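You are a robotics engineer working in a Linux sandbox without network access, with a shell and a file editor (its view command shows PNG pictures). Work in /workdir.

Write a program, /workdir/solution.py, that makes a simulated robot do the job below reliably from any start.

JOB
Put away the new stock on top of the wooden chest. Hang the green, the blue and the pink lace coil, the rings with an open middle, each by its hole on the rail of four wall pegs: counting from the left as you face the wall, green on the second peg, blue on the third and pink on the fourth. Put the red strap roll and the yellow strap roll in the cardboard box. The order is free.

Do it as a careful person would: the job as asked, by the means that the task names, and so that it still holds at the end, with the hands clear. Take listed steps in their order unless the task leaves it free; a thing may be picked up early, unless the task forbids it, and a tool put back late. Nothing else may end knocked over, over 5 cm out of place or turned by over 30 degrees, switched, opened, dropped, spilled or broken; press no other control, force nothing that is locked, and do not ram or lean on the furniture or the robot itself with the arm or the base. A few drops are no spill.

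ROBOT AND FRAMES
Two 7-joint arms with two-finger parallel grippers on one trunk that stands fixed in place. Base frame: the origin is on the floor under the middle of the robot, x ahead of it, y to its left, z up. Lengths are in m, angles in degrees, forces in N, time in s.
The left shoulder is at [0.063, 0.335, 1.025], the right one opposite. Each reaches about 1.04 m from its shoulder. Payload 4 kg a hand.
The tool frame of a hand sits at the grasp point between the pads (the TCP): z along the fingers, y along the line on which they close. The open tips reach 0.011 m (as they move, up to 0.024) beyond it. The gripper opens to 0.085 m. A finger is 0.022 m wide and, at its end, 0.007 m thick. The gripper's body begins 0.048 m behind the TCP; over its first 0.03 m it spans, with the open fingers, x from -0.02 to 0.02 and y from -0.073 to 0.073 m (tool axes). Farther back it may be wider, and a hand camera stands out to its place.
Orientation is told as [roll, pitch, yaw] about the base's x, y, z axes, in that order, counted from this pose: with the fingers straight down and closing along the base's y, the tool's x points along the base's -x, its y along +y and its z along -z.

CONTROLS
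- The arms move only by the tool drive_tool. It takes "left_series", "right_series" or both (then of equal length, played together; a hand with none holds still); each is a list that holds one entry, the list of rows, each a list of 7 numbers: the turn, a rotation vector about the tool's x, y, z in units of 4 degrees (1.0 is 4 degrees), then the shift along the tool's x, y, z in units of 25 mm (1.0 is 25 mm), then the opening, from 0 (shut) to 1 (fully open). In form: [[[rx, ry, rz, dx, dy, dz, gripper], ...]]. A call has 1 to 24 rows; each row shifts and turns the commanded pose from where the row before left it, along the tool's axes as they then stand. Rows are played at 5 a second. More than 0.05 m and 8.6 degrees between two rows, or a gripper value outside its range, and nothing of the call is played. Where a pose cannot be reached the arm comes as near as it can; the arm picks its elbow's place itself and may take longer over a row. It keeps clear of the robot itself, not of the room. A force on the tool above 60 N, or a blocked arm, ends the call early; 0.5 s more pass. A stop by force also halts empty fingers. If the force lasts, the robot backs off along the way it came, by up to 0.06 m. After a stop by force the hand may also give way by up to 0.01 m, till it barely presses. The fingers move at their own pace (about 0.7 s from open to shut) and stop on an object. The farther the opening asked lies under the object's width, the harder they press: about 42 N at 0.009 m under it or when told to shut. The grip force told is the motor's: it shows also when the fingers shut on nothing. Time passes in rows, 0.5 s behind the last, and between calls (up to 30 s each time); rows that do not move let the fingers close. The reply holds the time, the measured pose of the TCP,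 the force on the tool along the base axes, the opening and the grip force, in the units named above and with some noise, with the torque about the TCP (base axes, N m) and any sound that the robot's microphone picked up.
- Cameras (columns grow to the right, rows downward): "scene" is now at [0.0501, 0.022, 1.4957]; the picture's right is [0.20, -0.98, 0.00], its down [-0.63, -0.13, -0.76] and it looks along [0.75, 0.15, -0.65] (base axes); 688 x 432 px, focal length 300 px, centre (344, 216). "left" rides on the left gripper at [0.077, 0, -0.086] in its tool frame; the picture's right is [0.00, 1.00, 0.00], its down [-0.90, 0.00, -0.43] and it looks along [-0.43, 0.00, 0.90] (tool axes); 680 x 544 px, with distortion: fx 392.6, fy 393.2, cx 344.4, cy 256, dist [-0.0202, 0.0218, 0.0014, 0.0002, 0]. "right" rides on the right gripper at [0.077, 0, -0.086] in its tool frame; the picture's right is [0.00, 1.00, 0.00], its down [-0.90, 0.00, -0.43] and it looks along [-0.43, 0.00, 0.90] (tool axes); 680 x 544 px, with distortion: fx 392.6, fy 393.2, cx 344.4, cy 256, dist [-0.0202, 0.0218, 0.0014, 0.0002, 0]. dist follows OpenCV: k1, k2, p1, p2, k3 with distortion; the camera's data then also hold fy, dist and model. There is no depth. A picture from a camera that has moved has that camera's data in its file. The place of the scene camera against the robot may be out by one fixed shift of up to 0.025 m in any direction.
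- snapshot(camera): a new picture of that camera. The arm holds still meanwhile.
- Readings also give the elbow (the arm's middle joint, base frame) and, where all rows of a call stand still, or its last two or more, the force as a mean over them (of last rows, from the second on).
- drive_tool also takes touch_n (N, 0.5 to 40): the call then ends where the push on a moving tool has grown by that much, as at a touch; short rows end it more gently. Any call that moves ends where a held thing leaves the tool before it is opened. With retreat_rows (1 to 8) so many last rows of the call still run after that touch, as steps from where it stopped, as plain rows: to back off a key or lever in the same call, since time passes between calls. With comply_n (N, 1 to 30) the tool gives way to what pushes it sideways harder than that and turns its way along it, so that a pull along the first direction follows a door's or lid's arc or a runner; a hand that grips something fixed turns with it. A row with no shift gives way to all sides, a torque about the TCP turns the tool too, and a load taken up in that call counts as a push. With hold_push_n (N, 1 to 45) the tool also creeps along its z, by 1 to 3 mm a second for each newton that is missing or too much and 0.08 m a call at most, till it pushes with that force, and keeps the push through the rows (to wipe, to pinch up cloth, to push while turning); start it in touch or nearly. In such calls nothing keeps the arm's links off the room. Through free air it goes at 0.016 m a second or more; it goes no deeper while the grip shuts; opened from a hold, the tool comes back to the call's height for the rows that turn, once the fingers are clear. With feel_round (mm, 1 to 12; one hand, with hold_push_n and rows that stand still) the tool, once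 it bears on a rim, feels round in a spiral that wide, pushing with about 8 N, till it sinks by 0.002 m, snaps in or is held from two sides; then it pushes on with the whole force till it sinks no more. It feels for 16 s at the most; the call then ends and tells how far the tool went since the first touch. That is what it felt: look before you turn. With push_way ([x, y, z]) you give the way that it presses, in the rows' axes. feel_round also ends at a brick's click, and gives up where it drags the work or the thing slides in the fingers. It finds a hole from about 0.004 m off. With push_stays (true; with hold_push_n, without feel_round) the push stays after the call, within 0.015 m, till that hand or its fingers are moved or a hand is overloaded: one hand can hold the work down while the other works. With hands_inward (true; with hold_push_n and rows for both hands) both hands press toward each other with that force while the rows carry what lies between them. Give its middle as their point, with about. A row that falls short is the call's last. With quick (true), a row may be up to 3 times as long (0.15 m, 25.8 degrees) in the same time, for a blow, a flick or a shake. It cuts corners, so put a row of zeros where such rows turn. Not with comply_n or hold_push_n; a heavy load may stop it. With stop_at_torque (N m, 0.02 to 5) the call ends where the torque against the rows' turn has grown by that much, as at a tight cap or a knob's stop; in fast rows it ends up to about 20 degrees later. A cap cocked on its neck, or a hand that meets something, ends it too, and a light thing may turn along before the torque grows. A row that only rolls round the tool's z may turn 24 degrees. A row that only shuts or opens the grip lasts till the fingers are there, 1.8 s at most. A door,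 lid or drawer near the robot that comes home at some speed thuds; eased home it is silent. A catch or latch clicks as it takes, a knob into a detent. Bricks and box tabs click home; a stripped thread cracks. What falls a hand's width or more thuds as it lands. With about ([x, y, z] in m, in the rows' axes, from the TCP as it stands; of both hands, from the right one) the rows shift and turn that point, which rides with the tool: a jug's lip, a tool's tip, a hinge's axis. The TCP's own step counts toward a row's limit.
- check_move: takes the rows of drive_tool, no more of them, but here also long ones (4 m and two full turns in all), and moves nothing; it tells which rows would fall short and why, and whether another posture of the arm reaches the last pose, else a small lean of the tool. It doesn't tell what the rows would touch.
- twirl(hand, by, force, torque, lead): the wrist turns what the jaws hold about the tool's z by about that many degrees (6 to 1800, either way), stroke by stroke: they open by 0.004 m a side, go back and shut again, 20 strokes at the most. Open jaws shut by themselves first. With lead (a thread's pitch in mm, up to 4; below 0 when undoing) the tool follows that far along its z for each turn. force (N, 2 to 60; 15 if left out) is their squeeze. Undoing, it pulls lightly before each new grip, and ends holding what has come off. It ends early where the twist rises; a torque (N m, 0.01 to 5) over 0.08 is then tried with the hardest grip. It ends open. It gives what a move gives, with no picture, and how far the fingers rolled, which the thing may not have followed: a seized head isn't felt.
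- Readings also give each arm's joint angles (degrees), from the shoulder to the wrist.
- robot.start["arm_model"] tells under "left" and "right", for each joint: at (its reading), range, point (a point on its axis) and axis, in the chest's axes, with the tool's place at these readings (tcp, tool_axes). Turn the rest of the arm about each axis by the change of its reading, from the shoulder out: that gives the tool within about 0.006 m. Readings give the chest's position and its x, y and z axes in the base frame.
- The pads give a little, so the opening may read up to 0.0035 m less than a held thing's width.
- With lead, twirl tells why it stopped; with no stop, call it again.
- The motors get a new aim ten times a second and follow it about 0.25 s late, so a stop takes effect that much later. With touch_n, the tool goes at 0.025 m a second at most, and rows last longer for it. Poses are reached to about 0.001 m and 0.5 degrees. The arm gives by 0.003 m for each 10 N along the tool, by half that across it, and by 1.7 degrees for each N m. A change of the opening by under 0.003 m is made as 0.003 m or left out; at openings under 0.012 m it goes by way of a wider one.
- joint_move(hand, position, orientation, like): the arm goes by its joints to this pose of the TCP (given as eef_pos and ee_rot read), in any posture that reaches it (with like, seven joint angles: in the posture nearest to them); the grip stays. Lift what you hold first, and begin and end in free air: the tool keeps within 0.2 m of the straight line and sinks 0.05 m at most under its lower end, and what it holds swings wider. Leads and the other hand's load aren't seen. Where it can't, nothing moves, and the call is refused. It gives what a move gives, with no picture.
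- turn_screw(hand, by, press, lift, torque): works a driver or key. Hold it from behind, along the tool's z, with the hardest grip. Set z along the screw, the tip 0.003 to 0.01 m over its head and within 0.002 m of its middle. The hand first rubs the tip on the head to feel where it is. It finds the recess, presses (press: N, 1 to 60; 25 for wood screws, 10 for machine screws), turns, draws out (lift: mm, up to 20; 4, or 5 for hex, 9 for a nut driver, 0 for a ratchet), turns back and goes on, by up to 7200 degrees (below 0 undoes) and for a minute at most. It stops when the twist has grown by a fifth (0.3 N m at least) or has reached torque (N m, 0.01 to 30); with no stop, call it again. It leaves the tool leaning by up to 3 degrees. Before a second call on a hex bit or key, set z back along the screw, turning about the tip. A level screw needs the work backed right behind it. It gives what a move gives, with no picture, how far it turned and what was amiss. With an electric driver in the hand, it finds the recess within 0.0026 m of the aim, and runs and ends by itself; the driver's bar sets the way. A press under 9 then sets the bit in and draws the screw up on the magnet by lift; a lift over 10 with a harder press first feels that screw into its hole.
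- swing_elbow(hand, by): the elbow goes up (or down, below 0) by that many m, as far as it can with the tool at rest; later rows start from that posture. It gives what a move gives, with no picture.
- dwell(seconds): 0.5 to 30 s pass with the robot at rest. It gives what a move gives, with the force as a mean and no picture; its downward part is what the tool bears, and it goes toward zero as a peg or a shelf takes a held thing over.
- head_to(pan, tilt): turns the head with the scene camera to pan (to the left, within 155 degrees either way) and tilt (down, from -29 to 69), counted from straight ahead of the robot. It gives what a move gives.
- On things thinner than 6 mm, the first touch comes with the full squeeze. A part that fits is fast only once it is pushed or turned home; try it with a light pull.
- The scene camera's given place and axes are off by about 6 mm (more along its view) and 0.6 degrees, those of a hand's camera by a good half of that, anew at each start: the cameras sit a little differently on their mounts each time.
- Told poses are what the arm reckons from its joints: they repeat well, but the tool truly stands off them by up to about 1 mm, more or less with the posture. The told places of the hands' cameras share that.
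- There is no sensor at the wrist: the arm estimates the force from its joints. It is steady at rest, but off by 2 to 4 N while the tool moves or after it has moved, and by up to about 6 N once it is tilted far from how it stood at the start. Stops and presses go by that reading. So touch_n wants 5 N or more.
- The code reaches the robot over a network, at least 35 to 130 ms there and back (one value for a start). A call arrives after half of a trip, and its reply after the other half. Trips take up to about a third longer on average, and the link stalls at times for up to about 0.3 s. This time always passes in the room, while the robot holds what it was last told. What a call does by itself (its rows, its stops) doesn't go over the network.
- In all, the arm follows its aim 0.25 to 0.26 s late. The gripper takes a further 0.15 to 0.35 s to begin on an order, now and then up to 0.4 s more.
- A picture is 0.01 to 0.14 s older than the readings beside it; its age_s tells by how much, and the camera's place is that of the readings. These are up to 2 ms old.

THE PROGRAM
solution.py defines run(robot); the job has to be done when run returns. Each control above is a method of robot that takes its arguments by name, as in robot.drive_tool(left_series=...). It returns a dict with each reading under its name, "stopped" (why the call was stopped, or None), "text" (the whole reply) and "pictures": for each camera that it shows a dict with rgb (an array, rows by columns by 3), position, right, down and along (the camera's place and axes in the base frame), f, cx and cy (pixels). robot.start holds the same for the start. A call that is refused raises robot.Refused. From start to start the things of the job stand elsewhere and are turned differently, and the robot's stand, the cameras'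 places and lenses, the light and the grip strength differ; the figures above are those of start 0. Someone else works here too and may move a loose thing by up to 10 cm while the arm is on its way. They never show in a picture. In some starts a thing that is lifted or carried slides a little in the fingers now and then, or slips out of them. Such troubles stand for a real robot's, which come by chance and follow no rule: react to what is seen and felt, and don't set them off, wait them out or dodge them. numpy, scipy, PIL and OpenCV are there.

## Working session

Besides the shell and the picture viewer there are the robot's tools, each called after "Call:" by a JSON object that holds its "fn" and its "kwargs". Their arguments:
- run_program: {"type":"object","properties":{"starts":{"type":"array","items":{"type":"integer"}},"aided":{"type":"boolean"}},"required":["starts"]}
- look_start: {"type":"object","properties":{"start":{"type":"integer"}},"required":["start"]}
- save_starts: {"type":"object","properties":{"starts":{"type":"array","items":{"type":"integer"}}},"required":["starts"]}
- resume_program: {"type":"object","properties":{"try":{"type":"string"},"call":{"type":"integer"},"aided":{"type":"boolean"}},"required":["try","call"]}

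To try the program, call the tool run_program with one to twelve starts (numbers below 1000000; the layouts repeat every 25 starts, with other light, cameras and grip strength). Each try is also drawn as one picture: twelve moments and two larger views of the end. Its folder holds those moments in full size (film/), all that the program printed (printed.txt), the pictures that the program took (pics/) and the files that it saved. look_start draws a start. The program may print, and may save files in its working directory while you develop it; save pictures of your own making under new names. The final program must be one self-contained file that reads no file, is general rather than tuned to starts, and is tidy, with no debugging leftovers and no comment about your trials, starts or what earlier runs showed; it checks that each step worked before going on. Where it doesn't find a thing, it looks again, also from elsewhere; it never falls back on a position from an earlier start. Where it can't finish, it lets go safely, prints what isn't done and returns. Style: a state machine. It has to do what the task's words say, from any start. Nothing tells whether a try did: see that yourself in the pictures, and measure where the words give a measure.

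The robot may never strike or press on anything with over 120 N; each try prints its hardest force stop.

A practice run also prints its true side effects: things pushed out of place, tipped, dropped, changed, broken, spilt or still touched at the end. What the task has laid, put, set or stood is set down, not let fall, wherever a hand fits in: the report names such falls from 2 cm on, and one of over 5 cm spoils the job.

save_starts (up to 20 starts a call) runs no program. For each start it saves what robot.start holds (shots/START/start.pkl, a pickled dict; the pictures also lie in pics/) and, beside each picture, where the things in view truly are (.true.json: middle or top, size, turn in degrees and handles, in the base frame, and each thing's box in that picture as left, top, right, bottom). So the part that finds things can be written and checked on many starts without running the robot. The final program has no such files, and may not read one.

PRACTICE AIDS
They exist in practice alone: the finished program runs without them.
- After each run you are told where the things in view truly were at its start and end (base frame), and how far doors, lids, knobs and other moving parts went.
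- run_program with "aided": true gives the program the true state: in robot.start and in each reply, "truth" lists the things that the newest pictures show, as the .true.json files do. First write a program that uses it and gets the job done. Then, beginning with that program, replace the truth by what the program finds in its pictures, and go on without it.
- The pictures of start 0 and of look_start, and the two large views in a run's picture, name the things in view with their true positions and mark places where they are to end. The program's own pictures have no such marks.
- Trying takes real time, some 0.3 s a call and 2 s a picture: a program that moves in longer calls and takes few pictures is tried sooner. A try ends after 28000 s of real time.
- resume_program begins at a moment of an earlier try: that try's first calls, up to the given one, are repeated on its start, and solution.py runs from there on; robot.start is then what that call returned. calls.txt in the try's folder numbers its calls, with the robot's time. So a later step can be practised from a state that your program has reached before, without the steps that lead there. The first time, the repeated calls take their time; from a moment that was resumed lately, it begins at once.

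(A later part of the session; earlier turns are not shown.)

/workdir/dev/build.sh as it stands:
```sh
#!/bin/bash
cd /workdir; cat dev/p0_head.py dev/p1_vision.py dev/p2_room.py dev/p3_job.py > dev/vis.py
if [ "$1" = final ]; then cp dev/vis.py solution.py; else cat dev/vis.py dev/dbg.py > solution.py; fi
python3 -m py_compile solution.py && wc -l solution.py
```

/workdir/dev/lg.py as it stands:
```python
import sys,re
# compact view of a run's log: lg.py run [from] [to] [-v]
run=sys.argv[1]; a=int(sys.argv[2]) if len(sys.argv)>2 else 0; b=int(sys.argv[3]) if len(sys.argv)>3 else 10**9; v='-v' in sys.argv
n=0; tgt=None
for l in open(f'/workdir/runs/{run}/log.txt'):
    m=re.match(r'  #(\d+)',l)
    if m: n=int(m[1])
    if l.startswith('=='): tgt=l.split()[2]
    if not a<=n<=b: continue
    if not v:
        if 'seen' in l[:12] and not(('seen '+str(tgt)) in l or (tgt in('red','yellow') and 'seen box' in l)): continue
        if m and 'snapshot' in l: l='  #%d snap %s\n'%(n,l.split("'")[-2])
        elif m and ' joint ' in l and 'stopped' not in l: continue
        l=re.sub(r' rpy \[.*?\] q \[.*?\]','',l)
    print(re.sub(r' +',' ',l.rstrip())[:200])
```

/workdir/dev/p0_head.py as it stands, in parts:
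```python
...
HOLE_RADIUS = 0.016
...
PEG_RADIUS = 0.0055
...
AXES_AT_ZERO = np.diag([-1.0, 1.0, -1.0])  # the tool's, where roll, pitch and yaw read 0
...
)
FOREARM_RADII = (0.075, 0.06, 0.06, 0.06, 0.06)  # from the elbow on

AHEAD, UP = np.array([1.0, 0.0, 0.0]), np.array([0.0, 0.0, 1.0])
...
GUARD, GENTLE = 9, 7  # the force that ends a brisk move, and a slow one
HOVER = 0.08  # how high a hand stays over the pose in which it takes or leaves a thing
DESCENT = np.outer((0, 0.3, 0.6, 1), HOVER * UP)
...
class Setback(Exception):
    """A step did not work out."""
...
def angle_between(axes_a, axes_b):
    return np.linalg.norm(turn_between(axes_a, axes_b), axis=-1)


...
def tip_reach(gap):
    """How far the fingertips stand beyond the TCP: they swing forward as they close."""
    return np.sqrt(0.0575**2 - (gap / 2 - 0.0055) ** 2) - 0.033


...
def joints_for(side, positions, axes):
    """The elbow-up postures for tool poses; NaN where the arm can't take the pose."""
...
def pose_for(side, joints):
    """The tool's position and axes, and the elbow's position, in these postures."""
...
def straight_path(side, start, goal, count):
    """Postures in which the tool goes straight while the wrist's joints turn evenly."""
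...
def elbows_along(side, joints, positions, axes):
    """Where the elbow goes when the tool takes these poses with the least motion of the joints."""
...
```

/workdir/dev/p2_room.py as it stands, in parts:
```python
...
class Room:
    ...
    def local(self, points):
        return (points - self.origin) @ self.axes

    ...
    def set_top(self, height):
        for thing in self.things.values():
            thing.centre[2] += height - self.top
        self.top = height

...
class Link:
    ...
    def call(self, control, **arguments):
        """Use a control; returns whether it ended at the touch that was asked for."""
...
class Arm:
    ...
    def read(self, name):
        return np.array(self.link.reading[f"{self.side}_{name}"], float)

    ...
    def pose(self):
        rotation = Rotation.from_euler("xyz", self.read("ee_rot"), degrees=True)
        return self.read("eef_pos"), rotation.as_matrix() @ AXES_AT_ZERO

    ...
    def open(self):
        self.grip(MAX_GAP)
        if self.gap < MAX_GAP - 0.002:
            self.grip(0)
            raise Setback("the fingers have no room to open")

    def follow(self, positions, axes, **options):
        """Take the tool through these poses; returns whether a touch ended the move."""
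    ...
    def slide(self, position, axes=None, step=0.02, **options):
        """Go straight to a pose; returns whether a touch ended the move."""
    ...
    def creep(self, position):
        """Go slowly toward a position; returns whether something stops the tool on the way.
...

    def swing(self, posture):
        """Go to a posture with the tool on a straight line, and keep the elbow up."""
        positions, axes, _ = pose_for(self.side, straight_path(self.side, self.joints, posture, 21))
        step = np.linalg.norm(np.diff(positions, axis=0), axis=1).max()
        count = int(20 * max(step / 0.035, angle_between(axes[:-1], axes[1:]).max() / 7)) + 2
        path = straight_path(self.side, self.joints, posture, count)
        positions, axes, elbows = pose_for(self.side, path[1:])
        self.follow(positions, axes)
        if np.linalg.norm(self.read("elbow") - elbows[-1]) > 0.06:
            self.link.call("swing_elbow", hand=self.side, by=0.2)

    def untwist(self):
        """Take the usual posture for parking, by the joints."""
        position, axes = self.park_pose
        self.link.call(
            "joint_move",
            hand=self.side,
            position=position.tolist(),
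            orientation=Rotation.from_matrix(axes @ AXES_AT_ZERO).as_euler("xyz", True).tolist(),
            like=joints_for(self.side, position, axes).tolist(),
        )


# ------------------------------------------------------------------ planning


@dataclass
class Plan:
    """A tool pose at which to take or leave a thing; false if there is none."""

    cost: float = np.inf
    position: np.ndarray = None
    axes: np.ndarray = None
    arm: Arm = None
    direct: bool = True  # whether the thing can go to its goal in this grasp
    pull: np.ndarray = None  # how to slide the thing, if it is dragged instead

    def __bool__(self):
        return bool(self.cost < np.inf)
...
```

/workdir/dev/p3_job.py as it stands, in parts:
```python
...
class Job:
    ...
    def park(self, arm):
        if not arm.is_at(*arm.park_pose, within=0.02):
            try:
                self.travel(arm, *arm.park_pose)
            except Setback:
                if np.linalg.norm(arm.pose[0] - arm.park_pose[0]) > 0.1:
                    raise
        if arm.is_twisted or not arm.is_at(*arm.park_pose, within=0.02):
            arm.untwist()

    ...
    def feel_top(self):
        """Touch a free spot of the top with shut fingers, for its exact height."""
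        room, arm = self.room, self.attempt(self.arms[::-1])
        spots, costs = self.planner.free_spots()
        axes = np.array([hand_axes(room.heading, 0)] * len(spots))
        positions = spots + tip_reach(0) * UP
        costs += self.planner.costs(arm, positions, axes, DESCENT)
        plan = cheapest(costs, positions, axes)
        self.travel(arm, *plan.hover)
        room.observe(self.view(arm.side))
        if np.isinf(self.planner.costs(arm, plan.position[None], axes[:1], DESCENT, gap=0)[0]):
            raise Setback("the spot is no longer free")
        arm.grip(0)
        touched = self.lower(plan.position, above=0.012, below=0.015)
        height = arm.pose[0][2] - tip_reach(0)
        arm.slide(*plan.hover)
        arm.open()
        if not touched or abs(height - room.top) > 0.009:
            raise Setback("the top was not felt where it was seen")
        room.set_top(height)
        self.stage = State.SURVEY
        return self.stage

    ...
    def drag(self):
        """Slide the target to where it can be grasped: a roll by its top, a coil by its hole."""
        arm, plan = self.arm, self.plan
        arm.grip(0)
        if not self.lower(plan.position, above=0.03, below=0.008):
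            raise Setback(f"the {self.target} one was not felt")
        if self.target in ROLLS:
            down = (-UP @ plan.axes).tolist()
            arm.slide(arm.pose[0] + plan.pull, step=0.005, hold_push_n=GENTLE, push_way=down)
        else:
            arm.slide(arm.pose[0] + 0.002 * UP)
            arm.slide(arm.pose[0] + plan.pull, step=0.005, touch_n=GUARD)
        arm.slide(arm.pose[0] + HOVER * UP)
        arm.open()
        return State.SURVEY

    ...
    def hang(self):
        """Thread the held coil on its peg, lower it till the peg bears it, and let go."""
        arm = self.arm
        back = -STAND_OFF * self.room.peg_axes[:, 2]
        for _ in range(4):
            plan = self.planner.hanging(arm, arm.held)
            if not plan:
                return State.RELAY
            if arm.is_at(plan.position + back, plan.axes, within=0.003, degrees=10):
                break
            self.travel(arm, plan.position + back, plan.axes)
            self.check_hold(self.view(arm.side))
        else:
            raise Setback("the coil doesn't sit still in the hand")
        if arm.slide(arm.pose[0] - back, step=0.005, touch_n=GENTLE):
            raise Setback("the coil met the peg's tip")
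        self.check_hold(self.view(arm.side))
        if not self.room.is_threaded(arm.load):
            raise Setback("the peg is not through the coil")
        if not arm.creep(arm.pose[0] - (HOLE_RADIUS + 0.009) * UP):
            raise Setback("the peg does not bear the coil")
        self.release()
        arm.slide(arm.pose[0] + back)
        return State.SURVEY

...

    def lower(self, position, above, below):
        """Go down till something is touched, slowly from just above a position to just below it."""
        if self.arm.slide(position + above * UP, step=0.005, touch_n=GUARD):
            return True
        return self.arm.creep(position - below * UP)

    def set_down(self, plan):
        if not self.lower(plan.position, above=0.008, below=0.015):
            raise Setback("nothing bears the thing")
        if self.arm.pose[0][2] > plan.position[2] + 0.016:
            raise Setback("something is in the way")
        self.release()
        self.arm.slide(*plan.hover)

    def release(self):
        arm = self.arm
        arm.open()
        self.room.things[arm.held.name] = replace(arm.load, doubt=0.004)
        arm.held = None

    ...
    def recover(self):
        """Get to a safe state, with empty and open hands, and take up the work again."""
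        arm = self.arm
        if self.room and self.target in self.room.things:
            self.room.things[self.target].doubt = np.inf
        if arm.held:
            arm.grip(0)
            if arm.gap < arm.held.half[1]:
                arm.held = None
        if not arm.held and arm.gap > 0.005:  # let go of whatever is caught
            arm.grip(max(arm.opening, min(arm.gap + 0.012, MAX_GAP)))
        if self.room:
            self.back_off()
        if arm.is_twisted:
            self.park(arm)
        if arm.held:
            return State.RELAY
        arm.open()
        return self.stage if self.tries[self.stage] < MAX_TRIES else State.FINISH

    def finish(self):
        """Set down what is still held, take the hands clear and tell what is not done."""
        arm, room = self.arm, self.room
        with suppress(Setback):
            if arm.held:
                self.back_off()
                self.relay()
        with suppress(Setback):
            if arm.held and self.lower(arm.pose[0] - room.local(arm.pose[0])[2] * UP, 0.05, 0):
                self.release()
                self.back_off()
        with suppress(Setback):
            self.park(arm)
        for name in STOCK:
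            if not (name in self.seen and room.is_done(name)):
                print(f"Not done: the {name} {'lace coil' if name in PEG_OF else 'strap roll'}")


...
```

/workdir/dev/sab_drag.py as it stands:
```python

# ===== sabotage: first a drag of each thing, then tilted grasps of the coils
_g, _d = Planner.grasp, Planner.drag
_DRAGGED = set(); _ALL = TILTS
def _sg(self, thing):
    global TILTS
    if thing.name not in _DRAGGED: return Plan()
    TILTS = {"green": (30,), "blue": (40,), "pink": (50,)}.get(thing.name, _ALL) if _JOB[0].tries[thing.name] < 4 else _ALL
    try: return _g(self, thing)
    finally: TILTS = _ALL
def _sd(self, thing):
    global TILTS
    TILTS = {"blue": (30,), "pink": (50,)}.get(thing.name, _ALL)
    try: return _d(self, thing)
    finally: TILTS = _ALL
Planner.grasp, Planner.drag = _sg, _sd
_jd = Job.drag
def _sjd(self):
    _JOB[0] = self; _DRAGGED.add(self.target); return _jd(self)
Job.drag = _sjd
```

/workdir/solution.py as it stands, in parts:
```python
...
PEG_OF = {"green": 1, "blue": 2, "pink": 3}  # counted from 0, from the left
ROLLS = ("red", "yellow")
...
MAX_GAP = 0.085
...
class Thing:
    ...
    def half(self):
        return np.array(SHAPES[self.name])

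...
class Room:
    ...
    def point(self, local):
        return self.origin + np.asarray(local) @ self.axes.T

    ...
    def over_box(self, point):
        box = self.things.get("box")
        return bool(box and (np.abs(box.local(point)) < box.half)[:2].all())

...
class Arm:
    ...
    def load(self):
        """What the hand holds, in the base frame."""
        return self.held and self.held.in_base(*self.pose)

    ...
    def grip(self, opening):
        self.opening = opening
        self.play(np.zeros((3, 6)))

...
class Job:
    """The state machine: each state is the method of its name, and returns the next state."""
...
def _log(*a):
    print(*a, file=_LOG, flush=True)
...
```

```bash
cd /workdir/dev; python3 - <<'EOF'
import re
def sub(f,a,b):
    s=open(f).read(); assert s.count(a)==1,(f,a,s.count(a)); open(f,'w').write(s.replace(a,b))
sub('p0_head.py','''FOREARM_RADII = (0.075, 0.06, 0.06, 0.06, 0.06)  # from the elbow on
''','''FOREARM_RADII = (0.10, 0.06, 0.06, 0.06, 0.06)  # from the elbow on, which needs room to drift
ELBOW_FREE, ELBOW_DRIFT = 0.385, 0.02  # how far aside it may always go, and how far beyond plan
''')
sub('p0_head.py','''HOVER = 0.08 ''','''OVERSHOOT = 0.025  # how far beyond an expected touch a slow move aims
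HOVER = 0.08 ''')
s=open('p2_room.py').read()
a=s.index('    def swing(self, posture):'); b=s.index('# ------------------------------------------------------------------ planning')
s=s[:a]+'''    def swing(self, posture):
        """Go to a posture with the tool on a straight line.

        On the way the elbow drifts, so it is put back before it can stray out to the side.
        """
        positions, axes, _ = pose_for(self.side, straight_path(self.side, self.joints, posture, 21))
        step = np.linalg.norm(np.diff(positions, axis=0), axis=1).max()
        count = int(20 * max(step / 0.035, angle_between(axes[:-1], axes[1:]).max() / 7)) + 2
        path = straight_path(self.side, self.joints, posture, count)[1:]
        while len(path):
            positions, axes, elbows = pose_for(self.side, path)
            aside = self.sign * elbows_along(self.side, self.joints, positions, axes)[:, 1]
            strays = aside > np.maximum(self.sign * elbows[:, 1] + ELBOW_DRIFT, ELBOW_FREE)
            safe = max(np.argmax(np.append(strays, True)), 1)
            self.follow(positions[:safe], axes[:safe])
            if safe < len(path) or np.linalg.norm(self.read("elbow") - elbows[-1]) > 0.06:
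                self.raise_elbow(path[safe - 1])
            path = path[safe:]

    def raise_elbow(self, posture):
        """With the tool at rest, get to this posture or at least near it."""
        try:
            self.move_joints(posture)
        except Setback:
            self.link.call("swing_elbow", hand=self.side, by=0.2)

    def move_joints(self, posture):
        position, axes, _ = pose_for(self.side, posture)
        self.link.call(
            "joint_move",
            hand=self.side,
            position=position.tolist(),
            orientation=Rotation.from_matrix(axes @ AXES_AT_ZERO).as_euler("xyz", True).tolist(),
            like=posture.tolist(),
        )


'''+s[b:]
open('p2_room.py','w').write(s)
sub('p3_job.py','''            arm.untwist()''','''            arm.move_joints(joints_for(arm.side, *arm.park_pose))''')
sub('p3_job.py','''        touched = self.lower(plan.position, above=0.012, below=0.015)
        height = arm.pose[0][2] - tip_reach(0)
        arm.slide(*plan.hover)
        arm.open()
        if not touched or abs(height - room.top) > 0.009:
            raise Setback("the top was not felt where it was seen")
        room.set_top(height)
''','''        self.touch_down(plan.position, within=0.01)
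        room.set_top(arm.pose[0][2] - tip_reach(0))
        arm.slide(*plan.hover)
        arm.open()
''')
sub('p3_job.py','''        if not self.lower(plan.position, above=0.03, below=0.008):
            raise Setback(f"the {self.target} one was not felt")
''','''        self.touch_down(plan.position, within=0.01)
''')
sub('p3_job.py','''        if not arm.creep(arm.pose[0] - (HOLE_RADIUS + 0.009) * UP):''','''        if not arm.creep(arm.pose[0] - (HOLE_RADIUS - PEG_RADIUS + OVERSHOOT) * UP):''')
sub('p3_job.py','''    def lower(self, position, above, below):
        """Go down till something is touched, slowly from just above a position to just below it."""
        if self.arm.slide(position + above * UP, step=0.005, touch_n=GUARD):
            return True
        return self.arm.creep(position - below * UP)

    def set_down(self, plan):
        if not self.lower(plan.position, above=0.008, below=0.015):
            raise Setback("nothing bears the thing")
        if self.arm.pose[0][2] > plan.position[2] + 0.016:
            raise Setback("something is in the way")
        self.release()
''','''    def touch_down(self, position, within):
        """Go down, at last slowly, to a touch that is expected at about this position."""
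        arm = self.arm
        early = arm.slide(position + 0.008 * UP, step=0.005, touch_n=GUARD)
        if not (early or arm.creep(position - OVERSHOOT * UP)):
            raise Setback("nothing was felt under the hand")
        if abs(arm.pose[0][2] - position[2]) > within:
            raise Setback("something was felt under the hand, but at another height")

    def set_down(self, plan):
        self.touch_down(plan.position, within=0.016)
        self.release()
''')
sub('p3_job.py','''            if arm.held and self.lower(arm.pose[0] - room.local(arm.pose[0])[2] * UP, 0.05, 0):
                self.release()
''','''            if arm.held:
                self.touch_down(np.append(arm.pose[0][:2], room.top + 0.02), within=0.06)
                self.release()
''')
EOF
./build.sh; cat sab_drag.py >> ../solution.py; python3 -m py_compile ../solution.py
```

```text
1676 solution.py
```

Call:
{"fn": "run_program", "kwargs": {"starts": [50,34], "aided": true}}

```text
start 50: the program ran to its end; ended at 476 s after 214 calls; force stops 0; side effects: none; picture: runs/019_start50/film.png
truly, at the start (base frame, m): lace coil middle [0.66, -0.05, 0.871], turned -99.0 degrees; third coil peg top [0.935, -0.12, 1.162], turned -90.0 degrees; lace coil middle [0.582, 0.129, 0.871], turned -87.0 degrees; second coil peg top [0.935, 0.04, 1.162], turned -90.0 degrees; lace coil middle [0.591, -0.234, 0.871], turned 8.0 degrees; fourth coil peg top [0.935, -0.28, 1.162], turned -90.0 degrees; wide strap roll middle [0.902, 0.023, 0.869], turned 165.0 degrees; order box middle [0.773, 0.263, 0.885], turned 64.0 degrees; wide strap roll middle [0.924, -0.106, 0.869], turned 122.0 degrees
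truly, at the end (base frame, m): lace coil middle [0.93, -0.12, 1.146], turned -109.0 degrees; third coil peg top [0.935, -0.12, 1.162], turned -90.0 degrees; lace coil middle [0.928, 0.04, 1.143], turned 26.0 degrees; second coil peg top [0.935, 0.04, 1.162], turned -90.0 degrees; lace coil middle [0.943, -0.28, 1.142], turned 41.0 degrees; fourth coil peg top [0.935, -0.28, 1.162], turned -90.0 degrees; wide strap roll middle [0.763, 0.212, 0.873], turned 109.0 degrees; order box middle [0.773, 0.263, 0.885], turned 64.0 degrees; wide strap roll middle [0.814, 0.288, 0.873], turned 153.0 degrees; small spray bottle middle [0.1, -0.6, 0.872], turned 0.0 degrees
truly, parts that move: top stock chest drawer slides from 0 (shut) to 343 (open) mm: 0 at the start, 0 to 0 on the way, 0 at the end; second stock chest drawer slides from 0 (shut) to 343 (open) mm: 0 at the start, 0 to 0 on the way, 0 at the end
DRAG: nothing was felt under the hand
RECOVER: the right arm fell short

start 34: the program ran to its end; ended at 446 s after 205 calls; force stops 0; side effects: none; picture: runs/019_start34/film.png
truly, at the start (base frame, m): lace coil middle [0.612, 0.008, 0.871], turned -173.0 degrees; third coil peg top [0.885, -0.07, 1.162], turned -90.0 degrees; lace coil middle [0.551, 0.1, 0.871], turned 3.0 degrees; second coil peg top [0.885, 0.09, 1.162], turned -90.0 degrees; lace coil middle [0.575, -0.247, 0.871], turned 155.0 degrees; fourth coil peg top [0.885, -0.23, 1.162], turned -90.0 degrees; wide strap roll middle [0.832, 0.113, 0.869], turned 6.0 degrees; order box middle [0.698, 0.336, 0.885], turned 15.0 degrees; wide strap roll middle [0.722, 0.129, 0.869], turned 78.0 degrees
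truly, at the end (base frame, m): lace coil middle [0.883, -0.07, 1.145], turned -148.0 degrees; third coil peg top [0.885, -0.07, 1.162], turned -90.0 degrees; lace coil middle [0.881, 0.09, 1.143], turned 16.0 degrees; second coil peg top [0.885, 0.09, 1.162], turned -90.0 degrees; lace coil middle [0.887, -0.23, 1.145], turned 83.0 degrees; fourth coil peg top [0.885, -0.23, 1.162], turned -90.0 degrees; wide strap roll middle [0.663, 0.313, 0.873], turned -74.0 degrees; order box middle [0.698, 0.336, 0.885], turned 15.0 degrees; wide strap roll middle [0.751, 0.336, 0.873], turned 48.0 degrees; small spray bottle middle [0.05, -0.55, 0.872], turned 0.0 degrees
truly, parts that move: top stock chest drawer slides from 0 (shut) to 343 (open) mm: 0 at the start, 0 to 0 on the way, 0 at the end; bench power switch turns from -14 (shut) to 14 (open) degrees: -14 at the start, -14 to -14 on the way, -14 at the end; second stock chest drawer slides from 0 (shut) to 343 (open) mm: 0 at the start, 0 to 0 on the way, 0 at the end
```

```bash
cd /workdir; grep -n -B1 -E " (joint|swing) " runs/019_start*/log.txt | cut -c1-230; grep -n -A9 "== DRAG" runs/019_start50/log.txt | cut -c1-220 | sed 's/rpy.*F/F/' | head -80
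```

```text
runs/019_start34/log.txt-50-  #28 62.2 drive r p [0.3295, -0.3303, 1.1004] rpy [0.0, 10.3, 179.8] q [-38, -15, -26, 108, -9, 75, 13] F [1.3, 0.4, 1.2] gap 0.0853 
runs/019_start34/log.txt:51:  #29 64.7 joint r p [0.3298, -0.3304, 1.1001] rpy [-0.1, 10.0, 179.8] q [-2, -13, -1, 108, 0, 74, 0] F [-2.5, -0.6, 0.4] gap 0.0853 
--
runs/019_start34/log.txt-107-  #53 121.3 drive l p [0.6899, 0.2465, 0.9632] rpy [2.8, 13.7, 92.7] q [-6, 53, -21, 42, 3, 86, 80] F [-1.7, -0.2, 0.7] gap 0.0752 
runs/019_start34/log.txt:108:  #54 123.7 joint l p [0.6899, 0.2479, 0.963] rpy [2.9, 13.8, 92.3] q [0, 51, -2, 42, -12, 87, 87] F [-1.9, 0.6, 0.7] gap 0.0752 
--
runs/019_start34/log.txt-276-  #122 267.8 drive l p [0.7875, 0.0893, 1.1675] rpy [-179.3, 68.1, 0.3] q [55, 55, 45, 96, -37, -62, -10] F [5.0, -3.5, 5.9] gap 0.0685 
runs/019_start34/log.txt:277:  #123 267.8 joint l p [0.7875, 0.0893, 1.1675] rpy [-179.3, 68.1, 0.3] q [55, 55, 45, 96, -37, -62, -10] F [5.0, -3.5, 5.9] gap 0.0685 
runs/019_start34/log.txt:278:  #124 269.8 swing l p [0.7874, 0.0892, 1.168] rpy [-179.5, 68.2, 0.0] q [36, 48, 13, 95, -29, -75, 9] F [4.3, -2.9, 6.1] gap 0.0685 
--
runs/019_start34/log.txt-349-  #157 345.2 drive l p [0.789, -0.0698, 1.1672] rpy [179.4, 58.0, -0.6] q [65, 75, 58, 68, -69, -54, 6] F [2.5, -2.4, 5.3] gap 0.0752 
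runs/019_start34/log.txt:350:  #158 345.2 joint l p [0.789, -0.0698, 1.1672] rpy [179.4, 58.0, -0.6] q [65, 75, 58, 68, -69, -54, 6] F [2.5, -2.4, 5.3] gap 0.0752 
runs/019_start34/log.txt:351:  #159 347.5 swing l p [0.7887, -0.0698, 1.1673] rpy [179.6, 58.0, -0.6] q [49, 64, 18, 68, -44, -75, 20] F [3.2, -1.8, 6.1] gap 0.0752 
--
runs/019_start50/log.txt-111-  #52 117.3 drive l p [0.7653, 0.1921, 0.9644] rpy [1.2, 27.2, 115.5] q [-8, 56, -28, 42, 0, 71, 59] F [1.4, 0.1, 0.9] gap 0.0744 
runs/019_start50/log.txt:112:  #53 119.3 joint l p [0.7648, 0.1926, 0.9651] rpy [0.8, 27.1, 115.1] q [0, 53, 0, 43, -26, 73, 70] F [0.7, 0.2, 1.1] gap 0.0744 
--
runs/019_start50/log.txt-378-  #169 376.0 drive r p [0.8348, -0.1196, 1.1666] rpy [179.7, 57.7, -0.1] q [9, 61, -24, 82, -5, -89, 29] F [1.8, -4.3, -6.6] gap 0.0755 
runs/019_start50/log.txt:379:  #170 378.6 joint r p [0.8356, -0.1197, 1.1662] rpy [179.9, 57.9, -0.2] q [22, 58, 0, 82, -19, -85, 13] F [1.2, -4.3, -7.1] gap 0.0755 
70:== DRAG red call 33
71-  #34 71.9 drive l p [0.8949, 0.0258, 0.9825] F [2.6, -0.3, 1.5] gap 0.0 
72-  #35 75.4 drive l p [0.8954, 0.0254, 0.9119] F [1.5, -1.5, 0.9] gap 0.0 
73-  #36 79.3 drive l p [0.8955, 0.0252, 0.9026] F [1.4, -1.4, 2.9] gap 0.0 stopped in row 17 (left hand): the force on the tool changed by as much as was asked; the 
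74-  #37 82.0 drive l p [0.8951, 0.0252, 0.9025] F [1.1, -0.6, 2.2] gap 0.0 stopped in row 10 (left hand): the force on the tool changed by as much as was asked; the 
75-  #38 87.4 drive l p [0.7831, 0.0261, 0.9025] F [4.4, 1.8, 7.4] gap 0.0 
76-  #39 88.2 drive l p [0.778, 0.0255, 0.9025] F [3.6, -1.9, 6.6] gap 0.0 
77-  #40 89.5 drive l p [0.7777, 0.0258, 0.9755] F [2.0, -0.2, -0.8] gap 0.0 
78-  #41 91.7 drive l p [0.7769, 0.0254, 0.9762] F [2.0, 0.7, 0.2] gap 0.0851 
79-== SURVEY red call 41
--
145:== DRAG yellow call 67
146-  #68 147.4 drive r p [0.9182, -0.1094, 0.9838] F [0.7, -1.6, -0.5] gap 0.0 
147-  #69 151.0 drive r p [0.9182, -0.1076, 0.9114] F [-1.2, -0.1, -1.8] gap 0.0 
148-  #70 156.3 drive r p [0.9179, -0.1077, 0.889] F [-0.1, -0.2, -3.0] gap 0.0 
149-  #71 159.2 drive r p [0.9179, -0.1074, 0.8858] F [-0.1, -0.2, 0.0] gap 0.0 stopped in row 9 (right hand): the force on the tool changed by as much as was asked;
150-  #72 161.4 drive r p [0.9178, -0.1074, 0.8857] F [-2.8, -1.0, 5.3] gap 0.0 
151-!! SETBACK DRAG nothing was felt under the hand
152-== RECOVER yellow call 72
153-  #73 162.9 drive r p [0.918, -0.1083, 0.9519] F [0.7, 1.0, -4.2] gap 0.0 
154-!! SETBACK RECOVER the right arm fell short
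--
263:== DRAG green call 116
264-  #117 257.1 drive l p [0.581, 0.1281, 0.9645] F [1.3, -0.2, 1.8] gap 0.0 
265-  #118 260.6 drive l p [0.5808, 0.1281, 0.8922] F [0.1, -2.5, -0.4] gap 0.0 
266-  #119 263.9 drive l p [0.581, 0.1279, 0.884] F [-0.3, 0.2, 2.7] gap 0.0 stopped in row 13 (left hand): the force on the tool changed by as much as was asked; the c
267-  #120 265.6 drive l p [0.5809, 0.1279, 0.884] F [0.6, -1.1, 1.8] gap 0.0 stopped in row 6 (left hand): the force on the tool changed by as much as was asked; the c
268-  #121 266.4 drive l p [0.5811, 0.128, 0.8862] F [2.0, -1.5, 1.1] gap 0.0 
269-  #122 270.4 drive l p [0.65, 0.0877, 0.8861] F [0.8, -1.0, 0.6] gap 0.0 
270-  #123 271.8 drive l p [0.6499, 0.0883, 0.9663] F [-0.3, -0.6, 0.3] gap 0.0 
271-  #124 274.0 drive l p [0.65, 0.0883, 0.9662] F [-0.5, -0.7, 1.2] gap 0.0851 
272-== SURVEY green call 124
--
339:== DRAG blue call 149
340-  #150 332.6 drive l p [0.6568, -0.0492, 0.9657] F [1.4, -1.5, 1.6] gap 0.0 
341-  #151 336.3 drive l p [0.6561, -0.049, 0.894] F [0.3, -0.1, 1.3] gap 0.0 
342-  #152 339.8 drive l p [0.6564, -0.0488, 0.8862] F [-0.2, -0.9, 2.4] gap 0.0 stopped in row 14 (left hand): the force on the tool changed by as much as was aske
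343-  #153 341.6 drive l p [0.657, -0.0486, 0.8863] F [-0.4, 1.2, 2.2] gap 0.0 stopped in row 6 (left hand): the force on the tool changed by as much as was asked; 
344-  #154 342.4 drive l p [0.657, -0.0486, 0.8884] F [0.6, 1.2, 0.5] gap 0.0 
345-  #155 345.5 drive l p [0.6763, -0.0145, 0.8884] F [2.2, 0.4, 1.4] gap 0.0 
346-  #156 346.9 drive l p [0.6763, -0.0148, 0.9689] F [1.8, -1.2, 0.5] gap 0.0 
347-  #157 348.9 drive l p [0.6764, -0.0149, 0.969] F [1.7, -1.2, 0.7] gap 0.0851 
348-== SURVEY blue call 157
--
413:== DRAG pink call 184
414-  #185 411.7 drive r p [0.5809, -0.2369, 0.9641] F [2.2, -1.5, -3.3] gap 0.0 
415-  #186 415.3 drive r p [0.5805, -0.2368, 0.8922] F [0.0, -1.4, -0.8] gap 0.0 
416-  #187 418.5 drive r p [0.5813, -0.2363, 0.8839] F [-0.3, -0.7, -1.8] gap 0.0 stopped in row 14 (right hand): the force on the tool changed by as much as was ask
417-  #188 420.2 drive r p [0.5801, -0.2376, 0.884] F [-0.1, -0.5, -1.0] gap 0.0 stopped in row 6 (right hand): the force on the tool changed by as much as was ask
418-  #189 421.0 drive r p [0.5799, -0.2375, 0.886] F [0.9, -0.5, -2.4] gap 0.0 
419-  #190 426.4 drive r p [0.6383, -0.1366, 0.8863] F [1.0, -0.9, -3.2] gap 0.0 
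420-  #191 427.2 drive r p [0.6403, -0.1326, 0.8861] F [1.5, -1.4, -3.1] gap 0.0 
421-  #192 428.6 drive r p [0.6402, -0.1327, 0.9662] F [-0.2, -0.3, -3.4] gap 0.0 
422-  #193 430.8 drive r p [0.6402, -0.1327, 0.9658] F [-0.3, -0.3, -3.2] gap 0.0851 
```

```bash
cd /workdir; python3 dev/lg.py 019_start50 60 100 | cut -c1-200
```

```text
 #60 133.2 drive l p [0.7628, 0.2113, 0.9643] F [1.1, 2.5, 2.8] gap 0.0851
 #61 snap left
 seen box [0.7732 0.2626 0.884 ] yaw 64 lean 0 mf 0.1 dbt 5.3 * | true [0.773, 0.263, 0.885] yaw 64 tilt 0 err [ 0.2 -0.4 -1. ]
 seen red [0.7623 0.2118 0.8729] yaw 0 lean 0 mf 0.4 dbt 3.4 * | true [0.763, 0.212, 0.873] yaw 109 tilt 0 err [-0.7 -0.2 -0.1]
== SURVEY red call 61
 #62 137.7 drive l p [0.3296, 0.3317, 1.0995] F [0.8, -0.8, -0.3] gap 0.0851
 #63 snap scene
 seen box [0.7732 0.2626 0.884 ] yaw 64 lean 0 mf 0.1 dbt 5.3 (kept) | true [0.773, 0.263, 0.885] yaw 64 tilt 0 err [ 0.2 -0.4 -1. ]
 seen red [0.7623 0.2118 0.8729] yaw 0 lean 0 mf 0.4 dbt 3.4 (kept) | true [0.763, 0.212, 0.873] yaw 109 tilt 0 err [-0.7 -0.2 -0.1]
== CHOOSE red call 63
== AIM yellow call 63
 plan drag cost 4.4 right [ 0.9171 -0.1079 0.9032] heading 15 tilt 40 pull [-0.12 0. 0. ] direct True (0.1s)
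 #64 143.2 drive r p [0.9172, -0.108, 0.9831] F [1.3, 0.4, -0.8] gap 0.0851
 #65 snap right
 seen yellow [ 0.9249 -0.1066 0.8691] yaw 180 lean 0 mf 0.4 dbt 3.5 * | true [0.924, -0.106, 0.869] yaw 122 tilt 0 err [ 0.9 -0.6 0.1]
 plan drag cost 4.6 right [ 0.918 -0.1085 0.9038] heading 15 tilt 40 pull [-0.12 0. 0. ] direct True (0.0s)
 #66 144.8 drive r p [0.9183, -0.1089, 0.9838] F [0.0, 0.2, -0.1] gap 0.0851
 #67 snap right
 seen yellow [ 0.9249 -0.1066 0.8692] yaw 0 lean 0 mf 0.4 dbt 3.5 * | true [0.924, -0.106, 0.869] yaw 122 tilt 0 err [ 0.9 -0.6 0.2]
== DRAG yellow call 67
 #68 147.4 drive r p [0.9182, -0.1094, 0.9838] F [0.7, -1.6, -0.5] gap 0.0
 #69 151.0 drive r p [0.9182, -0.1076, 0.9114] F [-1.2, -0.1, -1.8] gap 0.0
 #70 156.3 drive r p [0.9179, -0.1077, 0.889] F [-0.1, -0.2, -3.0] gap 0.0
 #71 159.2 drive r p [0.9179, -0.1074, 0.8858] F [-0.1, -0.2, 0.0] gap 0.0 stopped in row 9 (right hand): the force on the tool changed by as much as was asked; the commanded pose now lies on the row'
 #72 161.4 drive r p [0.9178, -0.1074, 0.8857] F [-2.8, -1.0, 5.3] gap 0.0
!! SETBACK DRAG nothing was felt under the hand
== RECOVER yellow call 72
 #73 162.9 drive r p [0.918, -0.1083, 0.9519] F [0.7, 1.0, -4.2] gap 0.0
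!! SETBACK RECOVER the right arm fell short
== RECOVER yellow call 73
 #74 165.1 drive r p [0.9182, -0.1086, 0.9523] F [0.7, 1.1, -4.1] gap 0.0851
== SURVEY yellow call 74
 #75 169.8 drive r p [0.3287, -0.3289, 1.0992] F [0.8, -0.8, -0.3] gap 0.0851
 #76 snap scene
 seen box [0.7732 0.2626 0.884 ] yaw 64 lean 0 mf 0.1 dbt 5.3 (kept) | true [0.773, 0.263, 0.885] yaw 64 tilt 0 err [ 0.2 -0.4 -1. ]
 seen yellow [ 0.9455 -0.0156 0.869 ] yaw 180 lean 0 mf 0.7 dbt 18.0 * | true [0.942, -0.018, 0.869] yaw 125 tilt 0 err [ 3.5 2.4 -0. ]
== CHOOSE yellow call 76
== AIM yellow call 76
 plan grasp cost 16.5 right [ 0.9424 -0.0167 0.8819] heading 20 tilt 50 pull None direct False (0.3s)
 #77 176.2 drive r p [0.942, -0.0156, 0.961] F [-0.5, -1.9, -0.7] gap 0.0851
 #78 snap right
 seen yellow [ 0.9424 -0.0182 0.8692] yaw 0 lean 0 mf 0.4 dbt 3.5 * | true [0.942, -0.018, 0.869] yaw 125 tilt 0 err [ 0.4 -0.2 0.2]
 plan grasp cost 14.3 right [ 0.9393 -0.0193 0.8819] heading 20 tilt 50 pull None direct False (0.1s)
 #79 177.7 drive r p [0.9394, -0.02, 0.9625] F [0.8, 0.6, -1.6] gap 0.0851
 #80 snap right
 seen yellow [ 0.9424 -0.0184 0.8692] yaw 180 lean 0 mf 0.4 dbt 3.3 * | true [0.942, -0.018, 0.869] yaw 125 tilt 0 err [ 0.4 -0.4 0.2]
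== GRASP yellow call 80
 #81 182.6 drive r p [0.9395, -0.0192, 0.8813] F [0.2, -2.3, -2.3] gap 0.0851
 #82 snap right
 in hand [-0.0079 0.0003 0.0101] level tilt 50 yaw 30 | true [0.942, -0.018, 0.869] yaw 125 tilt 0 err [ 0.1 -0.5 -0.2]
 #83 185.1 drive r p [0.9395, -0.0194, 0.8825] F [0.1, -2.2, -2.2] gap 0.0736
 #84 186.7 drive r p [0.9387, -0.0189, 0.962] F [0.8, -1.6, -3.4] gap 0.0736
== RELAY yellow call 84
 plan relay cost 1.9 [ 0.7982 -0.131 0.8817] heading 15 tilt 50 pull None direct True (0.4s)
 #85 189.7 drive r p [0.7991, -0.1297, 0.9608] F [0.3, -2.1, -1.8] gap 0.0736
 #86 snap right
 plan relay cost 1.9 [ 0.7982 -0.131 0.8817] heading 15 tilt 50 pull None direct True (0.3s)
 #87 195.0 drive r p [0.7979, -0.1328, 0.8908] F [1.5, -0.6, -3.5] gap 0.0736
 #88 198.5 drive r p [0.7979, -0.1323, 0.8823] F [-0.5, -0.3, -0.9] gap 0.0736 stopped in row 15 (right hand): the force on the tool changed by as much as was asked; the commanded pose now lies on the
 #89 200.8 drive r p [0.7987, -0.1321, 0.8822] F [-0.4, 0.2, -0.8] gap 0.0736 stopped in row 9 (right hand): the force on the tool changed by as much as was asked; the commanded pose now lies on the r
 #90 202.4 drive r p [0.7977, -0.1321, 0.8822] F [-0.2, 0.0, -0.8] gap 0.0851
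 #91 203.8 drive r p [0.7979, -0.1318, 0.9616] F [-0.6, -1.0, -1.8] gap 0.0851
== SURVEY yellow call 91
 #92 207.8 drive r p [0.3316, -0.3317, 1.1004] F [0.8, -1.3, 1.1] gap 0.0851
 #93 snap scene
 seen box [0.7732 0.2626 0.884 ] yaw 64 lean 0 mf 0.1 dbt 5.3 (kept) | true [0.773, 0.263, 0.885] yaw 64 tilt 0 err [ 0.2 -0.4 -1. ]
 seen yellow [ 0.8003 -0.1314 0.8697] yaw 175 lean 0 mf 0.0 dbt 4.0 (kept) | true [0.8, -0.131, 0.869] yaw 120 tilt 0 err [ 0.3 -0.4 0.7]
== CHOOSE yellow call 93
== AIM yellow call 93
 plan grasp cost 5.6 left [ 0.7993 -0.1308 0.8824] heading -30 tilt 40 pull None direct True (0.7s)
 #94 214.2 drive l p [0.8002, -0.1304, 0.9635] F [3.0, -0.4, 1.2] gap 0.0851
 #95 snap left
 seen yellow [ 0.8 -0.1309 0.8692] yaw 0 lean 0 mf 0.4 dbt 3.5 * | true [0.8, -0.131, 0.869] yaw 120 tilt 0 err [0. 0.1 0.2]
 plan grasp cost 3.8 left [ 0.7989 -0.1303 0.8824] heading -30 tilt 40 pull None direct True (0.4s)
 #96 216.1 drive l p [0.7984, -0.1302, 0.9624] F [0.7, -0.3, 0.4] gap 0.0851
 #97 snap left
 seen yellow [ 0.7995 -0.1308 0.8691] yaw 180 lean 0 mf 0.4 dbt 3.4 * | true [0.8, -0.131, 0.869] yaw 120 tilt 0 err [-0.5 0.2 0.1]
== GRASP yellow call 97
 #98 220.7 drive l p [0.7991, -0.1303, 0.8808] F [-0.3, -1.2, 2.4] gap 0.0851
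 #99 snap left
 in hand [-0.0075 0.0003 0.0101] level tilt 40 yaw 143 | true [0.8, -0.131, 0.869] yaw 120 tilt 0 err [-0.4 0.1 -0.8]
 #100 223.0 drive l p [0.7992, -0.1306, 0.882] F [-0.6, -1.0, 2.4] gap 0.0744
```

View /workdir/runs/019_start50/film.png

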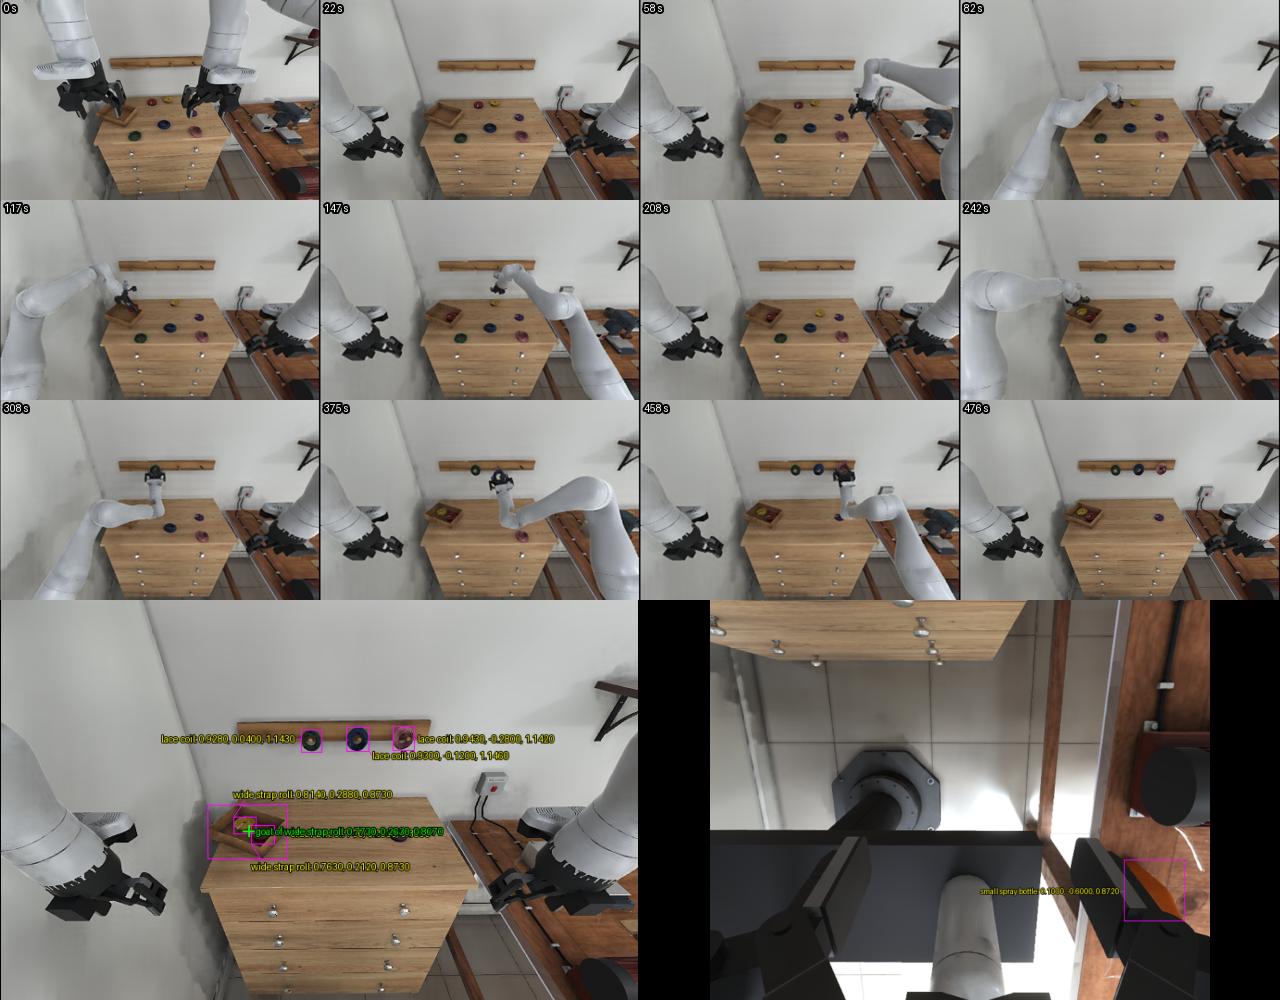

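```bash
cd /workdir/dev; cat > sab_drop.py <<'EOF'

# ===== sabotage: drop each thing once (rolls over the box's rim, coils at the stand-off)
_DROPPED = set()
def _drop(job):
    _DROPPED.add(job.target); _log("   SABOTAGE drop", job.target)
    job.arm.grip(MAX_GAP); job.arm.grip(0); raise Setback("dropped on purpose")
_sd = Job.set_down
def _ssd(self, plan):
    if self.target in ROLLS and self.target not in _DROPPED and self.room.over_box(plan.position):
        box = self.room.things["box"]; loc = box.local(self.arm.load.centre)
        toward = np.sign(box.axes[:, 1] @ (self.room.point([-0.25, 0, 0]) - box.centre))
        inset = 0.012 if self.target == "red" else -0.006
        self.arm.slide(self.arm.pose[0] + box.axes[:, 1] * (toward * (box.half[1] - inset) - loc[1]))
        _drop(self)
    return _sd(self, plan)
Job.set_down = _ssd
_ch = Job.check_hold
def _sch(self, view):
    if self.target in PEG_OF and self.target not in _DROPPED: _drop(self)
    return _ch(self, view)
Job.check_hold = _sch
EOF
./build.sh; cat sab_drop.py >> ../solution.py; python3 -m py_compile ../solution.py
```

```text
1676 solution.py
```

Call:
{"fn": "run_program", "kwargs": {"starts": [52,54,55,58], "aided": true}}

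```text
start 52: the program ran to its end; ended at 423 s after 196 calls; force stops 0; side effects: stock coil pink was dropped, not set down; stock coil blue was dropped, not set down; stock coil green was dropped, not set down; chest roll red was dropped, not set down; wide strap roll was let fall 5 cm into its place; picture: runs/020_start52/film.png
truly, at the start (base frame, m): lace coil middle [0.594, -0.057, 0.871], turned -117.0 degrees; third coil peg top [0.885, -0.07, 1.162], turned -90.0 degrees; lace coil middle [0.563, 0.1, 0.871], turned -145.0 degrees; second coil peg top [0.885, 0.09, 1.162], turned -90.0 degrees; lace coil middle [0.576, -0.194, 0.871], turned 172.0 degrees; fourth coil peg top [0.885, -0.23, 1.162], turned -90.0 degrees; wide strap roll middle [0.772, -0.102, 0.869], turned 154.0 degrees; order box middle [0.776, 0.26, 0.885], turned -179.0 degrees; wide strap roll middle [0.857, 0.063, 0.869], turned -41.0 degrees
truly, at the end (base frame, m): lace coil middle [0.875, -0.071, 1.146], turned 169.0 degrees; third coil peg top [0.885, -0.07, 1.162], turned -90.0 degrees; lace coil middle [0.871, 0.09, 1.144], turned 27.0 degrees; second coil peg top [0.885, 0.09, 1.162], turned -90.0 degrees; lace coil middle [0.877, -0.23, 1.144], turned 29.0 degrees; fourth coil peg top [0.885, -0.23, 1.162], turned -90.0 degrees; wide strap roll middle [0.753, 0.206, 0.9], turned -142.0 degrees; order box middle [0.776, 0.26, 0.885], turned -180.0 degrees; wide strap roll middle [0.788, 0.274, 0.873], turned 170.0 degrees; small spray bottle middle [0.05, -0.55, 0.872], turned 0.0 degrees; narrow strap roll middle [0.687, -0.207, 0.866], turned 80.0 degrees
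truly, parts that move: top stock chest drawer slides from 0 (shut) to 343 (open) mm: 0 at the start, 0 to 0 on the way, 0 at the end; second stock chest drawer slides from 0 (shut) to 343 (open) mm: 0 at the start, 0 to 0 on the way, 0 at the end; bench power switch turns from -14 (shut) to 14 (open) degrees: -14 at the start, -14 to -14 on the way, -14 at the end
BOX: dropped on purpose
BOX: dropped on purpose
HANG: dropped on purpose
HANG: dropped on purpose
HANG: dropped on purpose

start 54: the program ran to its end; ended at 405 s after 193 calls; force stops 0; side effects: stock coil blue on the floor; stock coil blue was dropped, not set down; stock coil pink was dropped, not set down; stock coil green was dropped, not set down; chest roll red was dropped, not set down; wide strap roll was let fall 5 cm into its place; picture: runs/020_start54/film.png
truly, at the start (base frame, m): lace coil middle [0.511, -0.103, 0.871], turned 96.0 degrees; third coil peg top [0.835, -0.07, 1.162], turned -90.0 degrees; lace coil middle [0.501, 0.153, 0.871], turned 171.0 degrees; second coil peg top [0.835, 0.09, 1.162], turned -90.0 degrees; lace coil middle [0.494, -0.211, 0.871], turned 162.0 degrees; fourth coil peg top [0.835, -0.23, 1.162], turned -90.0 degrees; wide strap roll middle [0.753, 0.043, 0.869], turned -40.0 degrees; order box middle [0.733, 0.269, 0.885], turned 178.0 degrees; wide strap roll middle [0.763, -0.107, 0.869], turned 131.0 degrees
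truly, at the end (base frame, m): lace coil middle [0.118, 0.386, 0.01], turned -38.0 degrees; third coil peg top [0.835, -0.07, 1.162], turned -90.0 degrees; lace coil middle [0.826, 0.09, 1.144], turned -10.0 degrees; second coil peg top [0.835, 0.09, 1.162], turned -90.0 degrees; lace coil middle [0.839, -0.23, 1.145], turned 83.0 degrees; fourth coil peg top [0.835, -0.23, 1.162], turned -90.0 degrees; wide strap roll middle [0.696, 0.22, 0.898], turned -85.0 degrees; order box middle [0.733, 0.269, 0.885], turned 179.0 degrees; wide strap roll middle [0.744, 0.281, 0.873], turned -41.0 degrees; narrow strap roll middle [0.674, -0.21, 0.866], turned 78.0 degrees
truly, parts that move: top stock chest drawer slides from 0 (shut) to 343 (open) mm: 0 at the start, 0 to 0 on the way, 0 at the end; second stock chest drawer slides from 0 (shut) to 343 (open) mm: 0 at the start, 0 to 0 on the way, 0 at the end; bench power switch turns from -14 (shut) to 14 (open) degrees: -14 at the start, -14 to -14 on the way, -14 at the end
BOX: dropped on purpose
BOX: dropped on purpose
HANG: dropped on purpose
HANG: dropped on purpose
HANG: dropped on purpose
Not done: the blue lace coil

start 55: the program ran to its end; ended at 440 s after 201 calls; force stops 0; side effects: stock coil blue on the floor; stock coil green was dropped, not set down; stock coil blue was dropped, not set down; stock coil pink was dropped, not set down; chest roll red was dropped, not set down; wide strap roll was let fall 8 cm into its place; picture: runs/020_start55/film.png
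truly, at the start (base frame, m): lace coil middle [0.608, -0.063, 0.871], turned 24.0 degrees; third coil peg top [0.885, -0.07, 1.162], turned -90.0 degrees; lace coil middle [0.569, 0.11, 0.871], turned 173.0 degrees; second coil peg top [0.885, 0.09, 1.162], turned -90.0 degrees; lace coil middle [0.579, -0.212, 0.871], turned 146.0 degrees; fourth coil peg top [0.885, -0.23, 1.162], turned -90.0 degrees; wide strap roll middle [0.851, 0.061, 0.869], turned -21.0 degrees; order box middle [0.773, 0.282, 0.885], turned 141.0 degrees; wide strap roll middle [0.89, -0.054, 0.869], turned 43.0 degrees
truly, at the end (base frame, m): lace coil middle [0.464, -0.326, 0.011], turned -149.0 degrees; third coil peg top [0.885, -0.07, 1.162], turned -90.0 degrees; lace coil middle [0.878, 0.09, 1.143], turned -22.0 degrees; second coil peg top [0.885, 0.09, 1.162], turned -90.0 degrees; lace coil middle [0.884, -0.23, 1.143], turned 27.0 degrees; fourth coil peg top [0.885, -0.23, 1.162], turned -90.0 degrees; wide strap roll middle [0.741, 0.309, 0.873], turned -136.0 degrees; order box middle [0.773, 0.282, 0.885], turned 141.0 degrees; wide strap roll middle [0.812, 0.267, 0.873], turned -148.0 degrees; small spray bottle middle [0.05, -0.55, 0.872], turned 0.0 degrees
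truly, parts that move: top stock chest drawer slides from 0 (shut) to 343 (open) mm: 0 at the start, 0 to 0 on the way, 0 at the end; second stock chest drawer slides from 0 (shut) to 343 (open) mm: 0 at the start, 0 to 0 on the way, 0 at the end; bench power switch turns from -14 (shut) to 14 (open) degrees: -14 at the start, -14 to -14 on the way, -14 at the end
FEEL_TOP: the right arm can't reach there
BOX: dropped on purpose
BOX: dropped on purpose
HANG: dropped on purpose
HANG: dropped on purpose
HANG: dropped on purpose
Not done: the blue lace coil

start 58: the program ran to its end; ended at 522 s after 254 calls; force stops 0; side effects: stock coil blue was dropped, not set down; stock coil pink was dropped, not set down; stock coil green was dropped, not set down; picture: runs/020_start58/film.png
truly, at the start (base frame, m): lace coil middle [0.529, -0.048, 0.871], turned 117.0 degrees; third coil peg top [0.835, -0.12, 1.162], turned -90.0 degrees; lace coil middle [0.532, 0.082, 0.871], turned -151.0 degrees; second coil peg top [0.835, 0.04, 1.162], turned -90.0 degrees; lace coil middle [0.515, -0.203, 0.871], turned -158.0 degrees; fourth coil peg top [0.835, -0.28, 1.162], turned -90.0 degrees; wide strap roll middle [0.788, -0.019, 0.869], turned 159.0 degrees; order box middle [0.776, 0.135, 0.885], turned -171.0 degrees; wide strap roll middle [0.837, -0.328, 0.869], turned -131.0 degrees
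truly, at the end (base frame, m): lace coil middle [0.831, -0.121, 1.144], turned -5.0 degrees; third coil peg top [0.835, -0.12, 1.162], turned -90.0 degrees; lace coil middle [0.831, 0.041, 1.146], turned 167.0 degrees; second coil peg top [0.835, 0.04, 1.162], turned -90.0 degrees; lace coil middle [0.84, -0.279, 1.147], turned 102.0 degrees; fourth coil peg top [0.835, -0.28, 1.162], turned -90.0 degrees; wide strap roll middle [0.756, 0.145, 0.873], turned -106.0 degrees; order box middle [0.776, 0.135, 0.885], turned -171.0 degrees; wide strap roll middle [0.831, 0.118, 0.873], turned 73.0 degrees; narrow strap roll middle [0.639, -0.26, 0.866], turned 78.0 degrees
truly, parts that move: top stock chest drawer slides from 0 (shut) to 343 (open) mm: 0 at the start, 0 to 0 on the way, 0 at the end; second stock chest drawer slides from 0 (shut) to 343 (open) mm: 0 at the start, 0 to 0 on the way, 0 at the end; bench power switch turns from -14 (shut) to 14 (open) degrees: -14 at the start, -14 to -14 on the way, -14 at the end
BOX: dropped on purpose
BOX: dropped on purpose
HANG: dropped on purpose
HANG: dropped on purpose
HANG: dropped on purpose
AIM: the pink one doesn't lie still
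GRASP: the pink one has moved
GRASP: the pink one is not between the fingers as it should be
```

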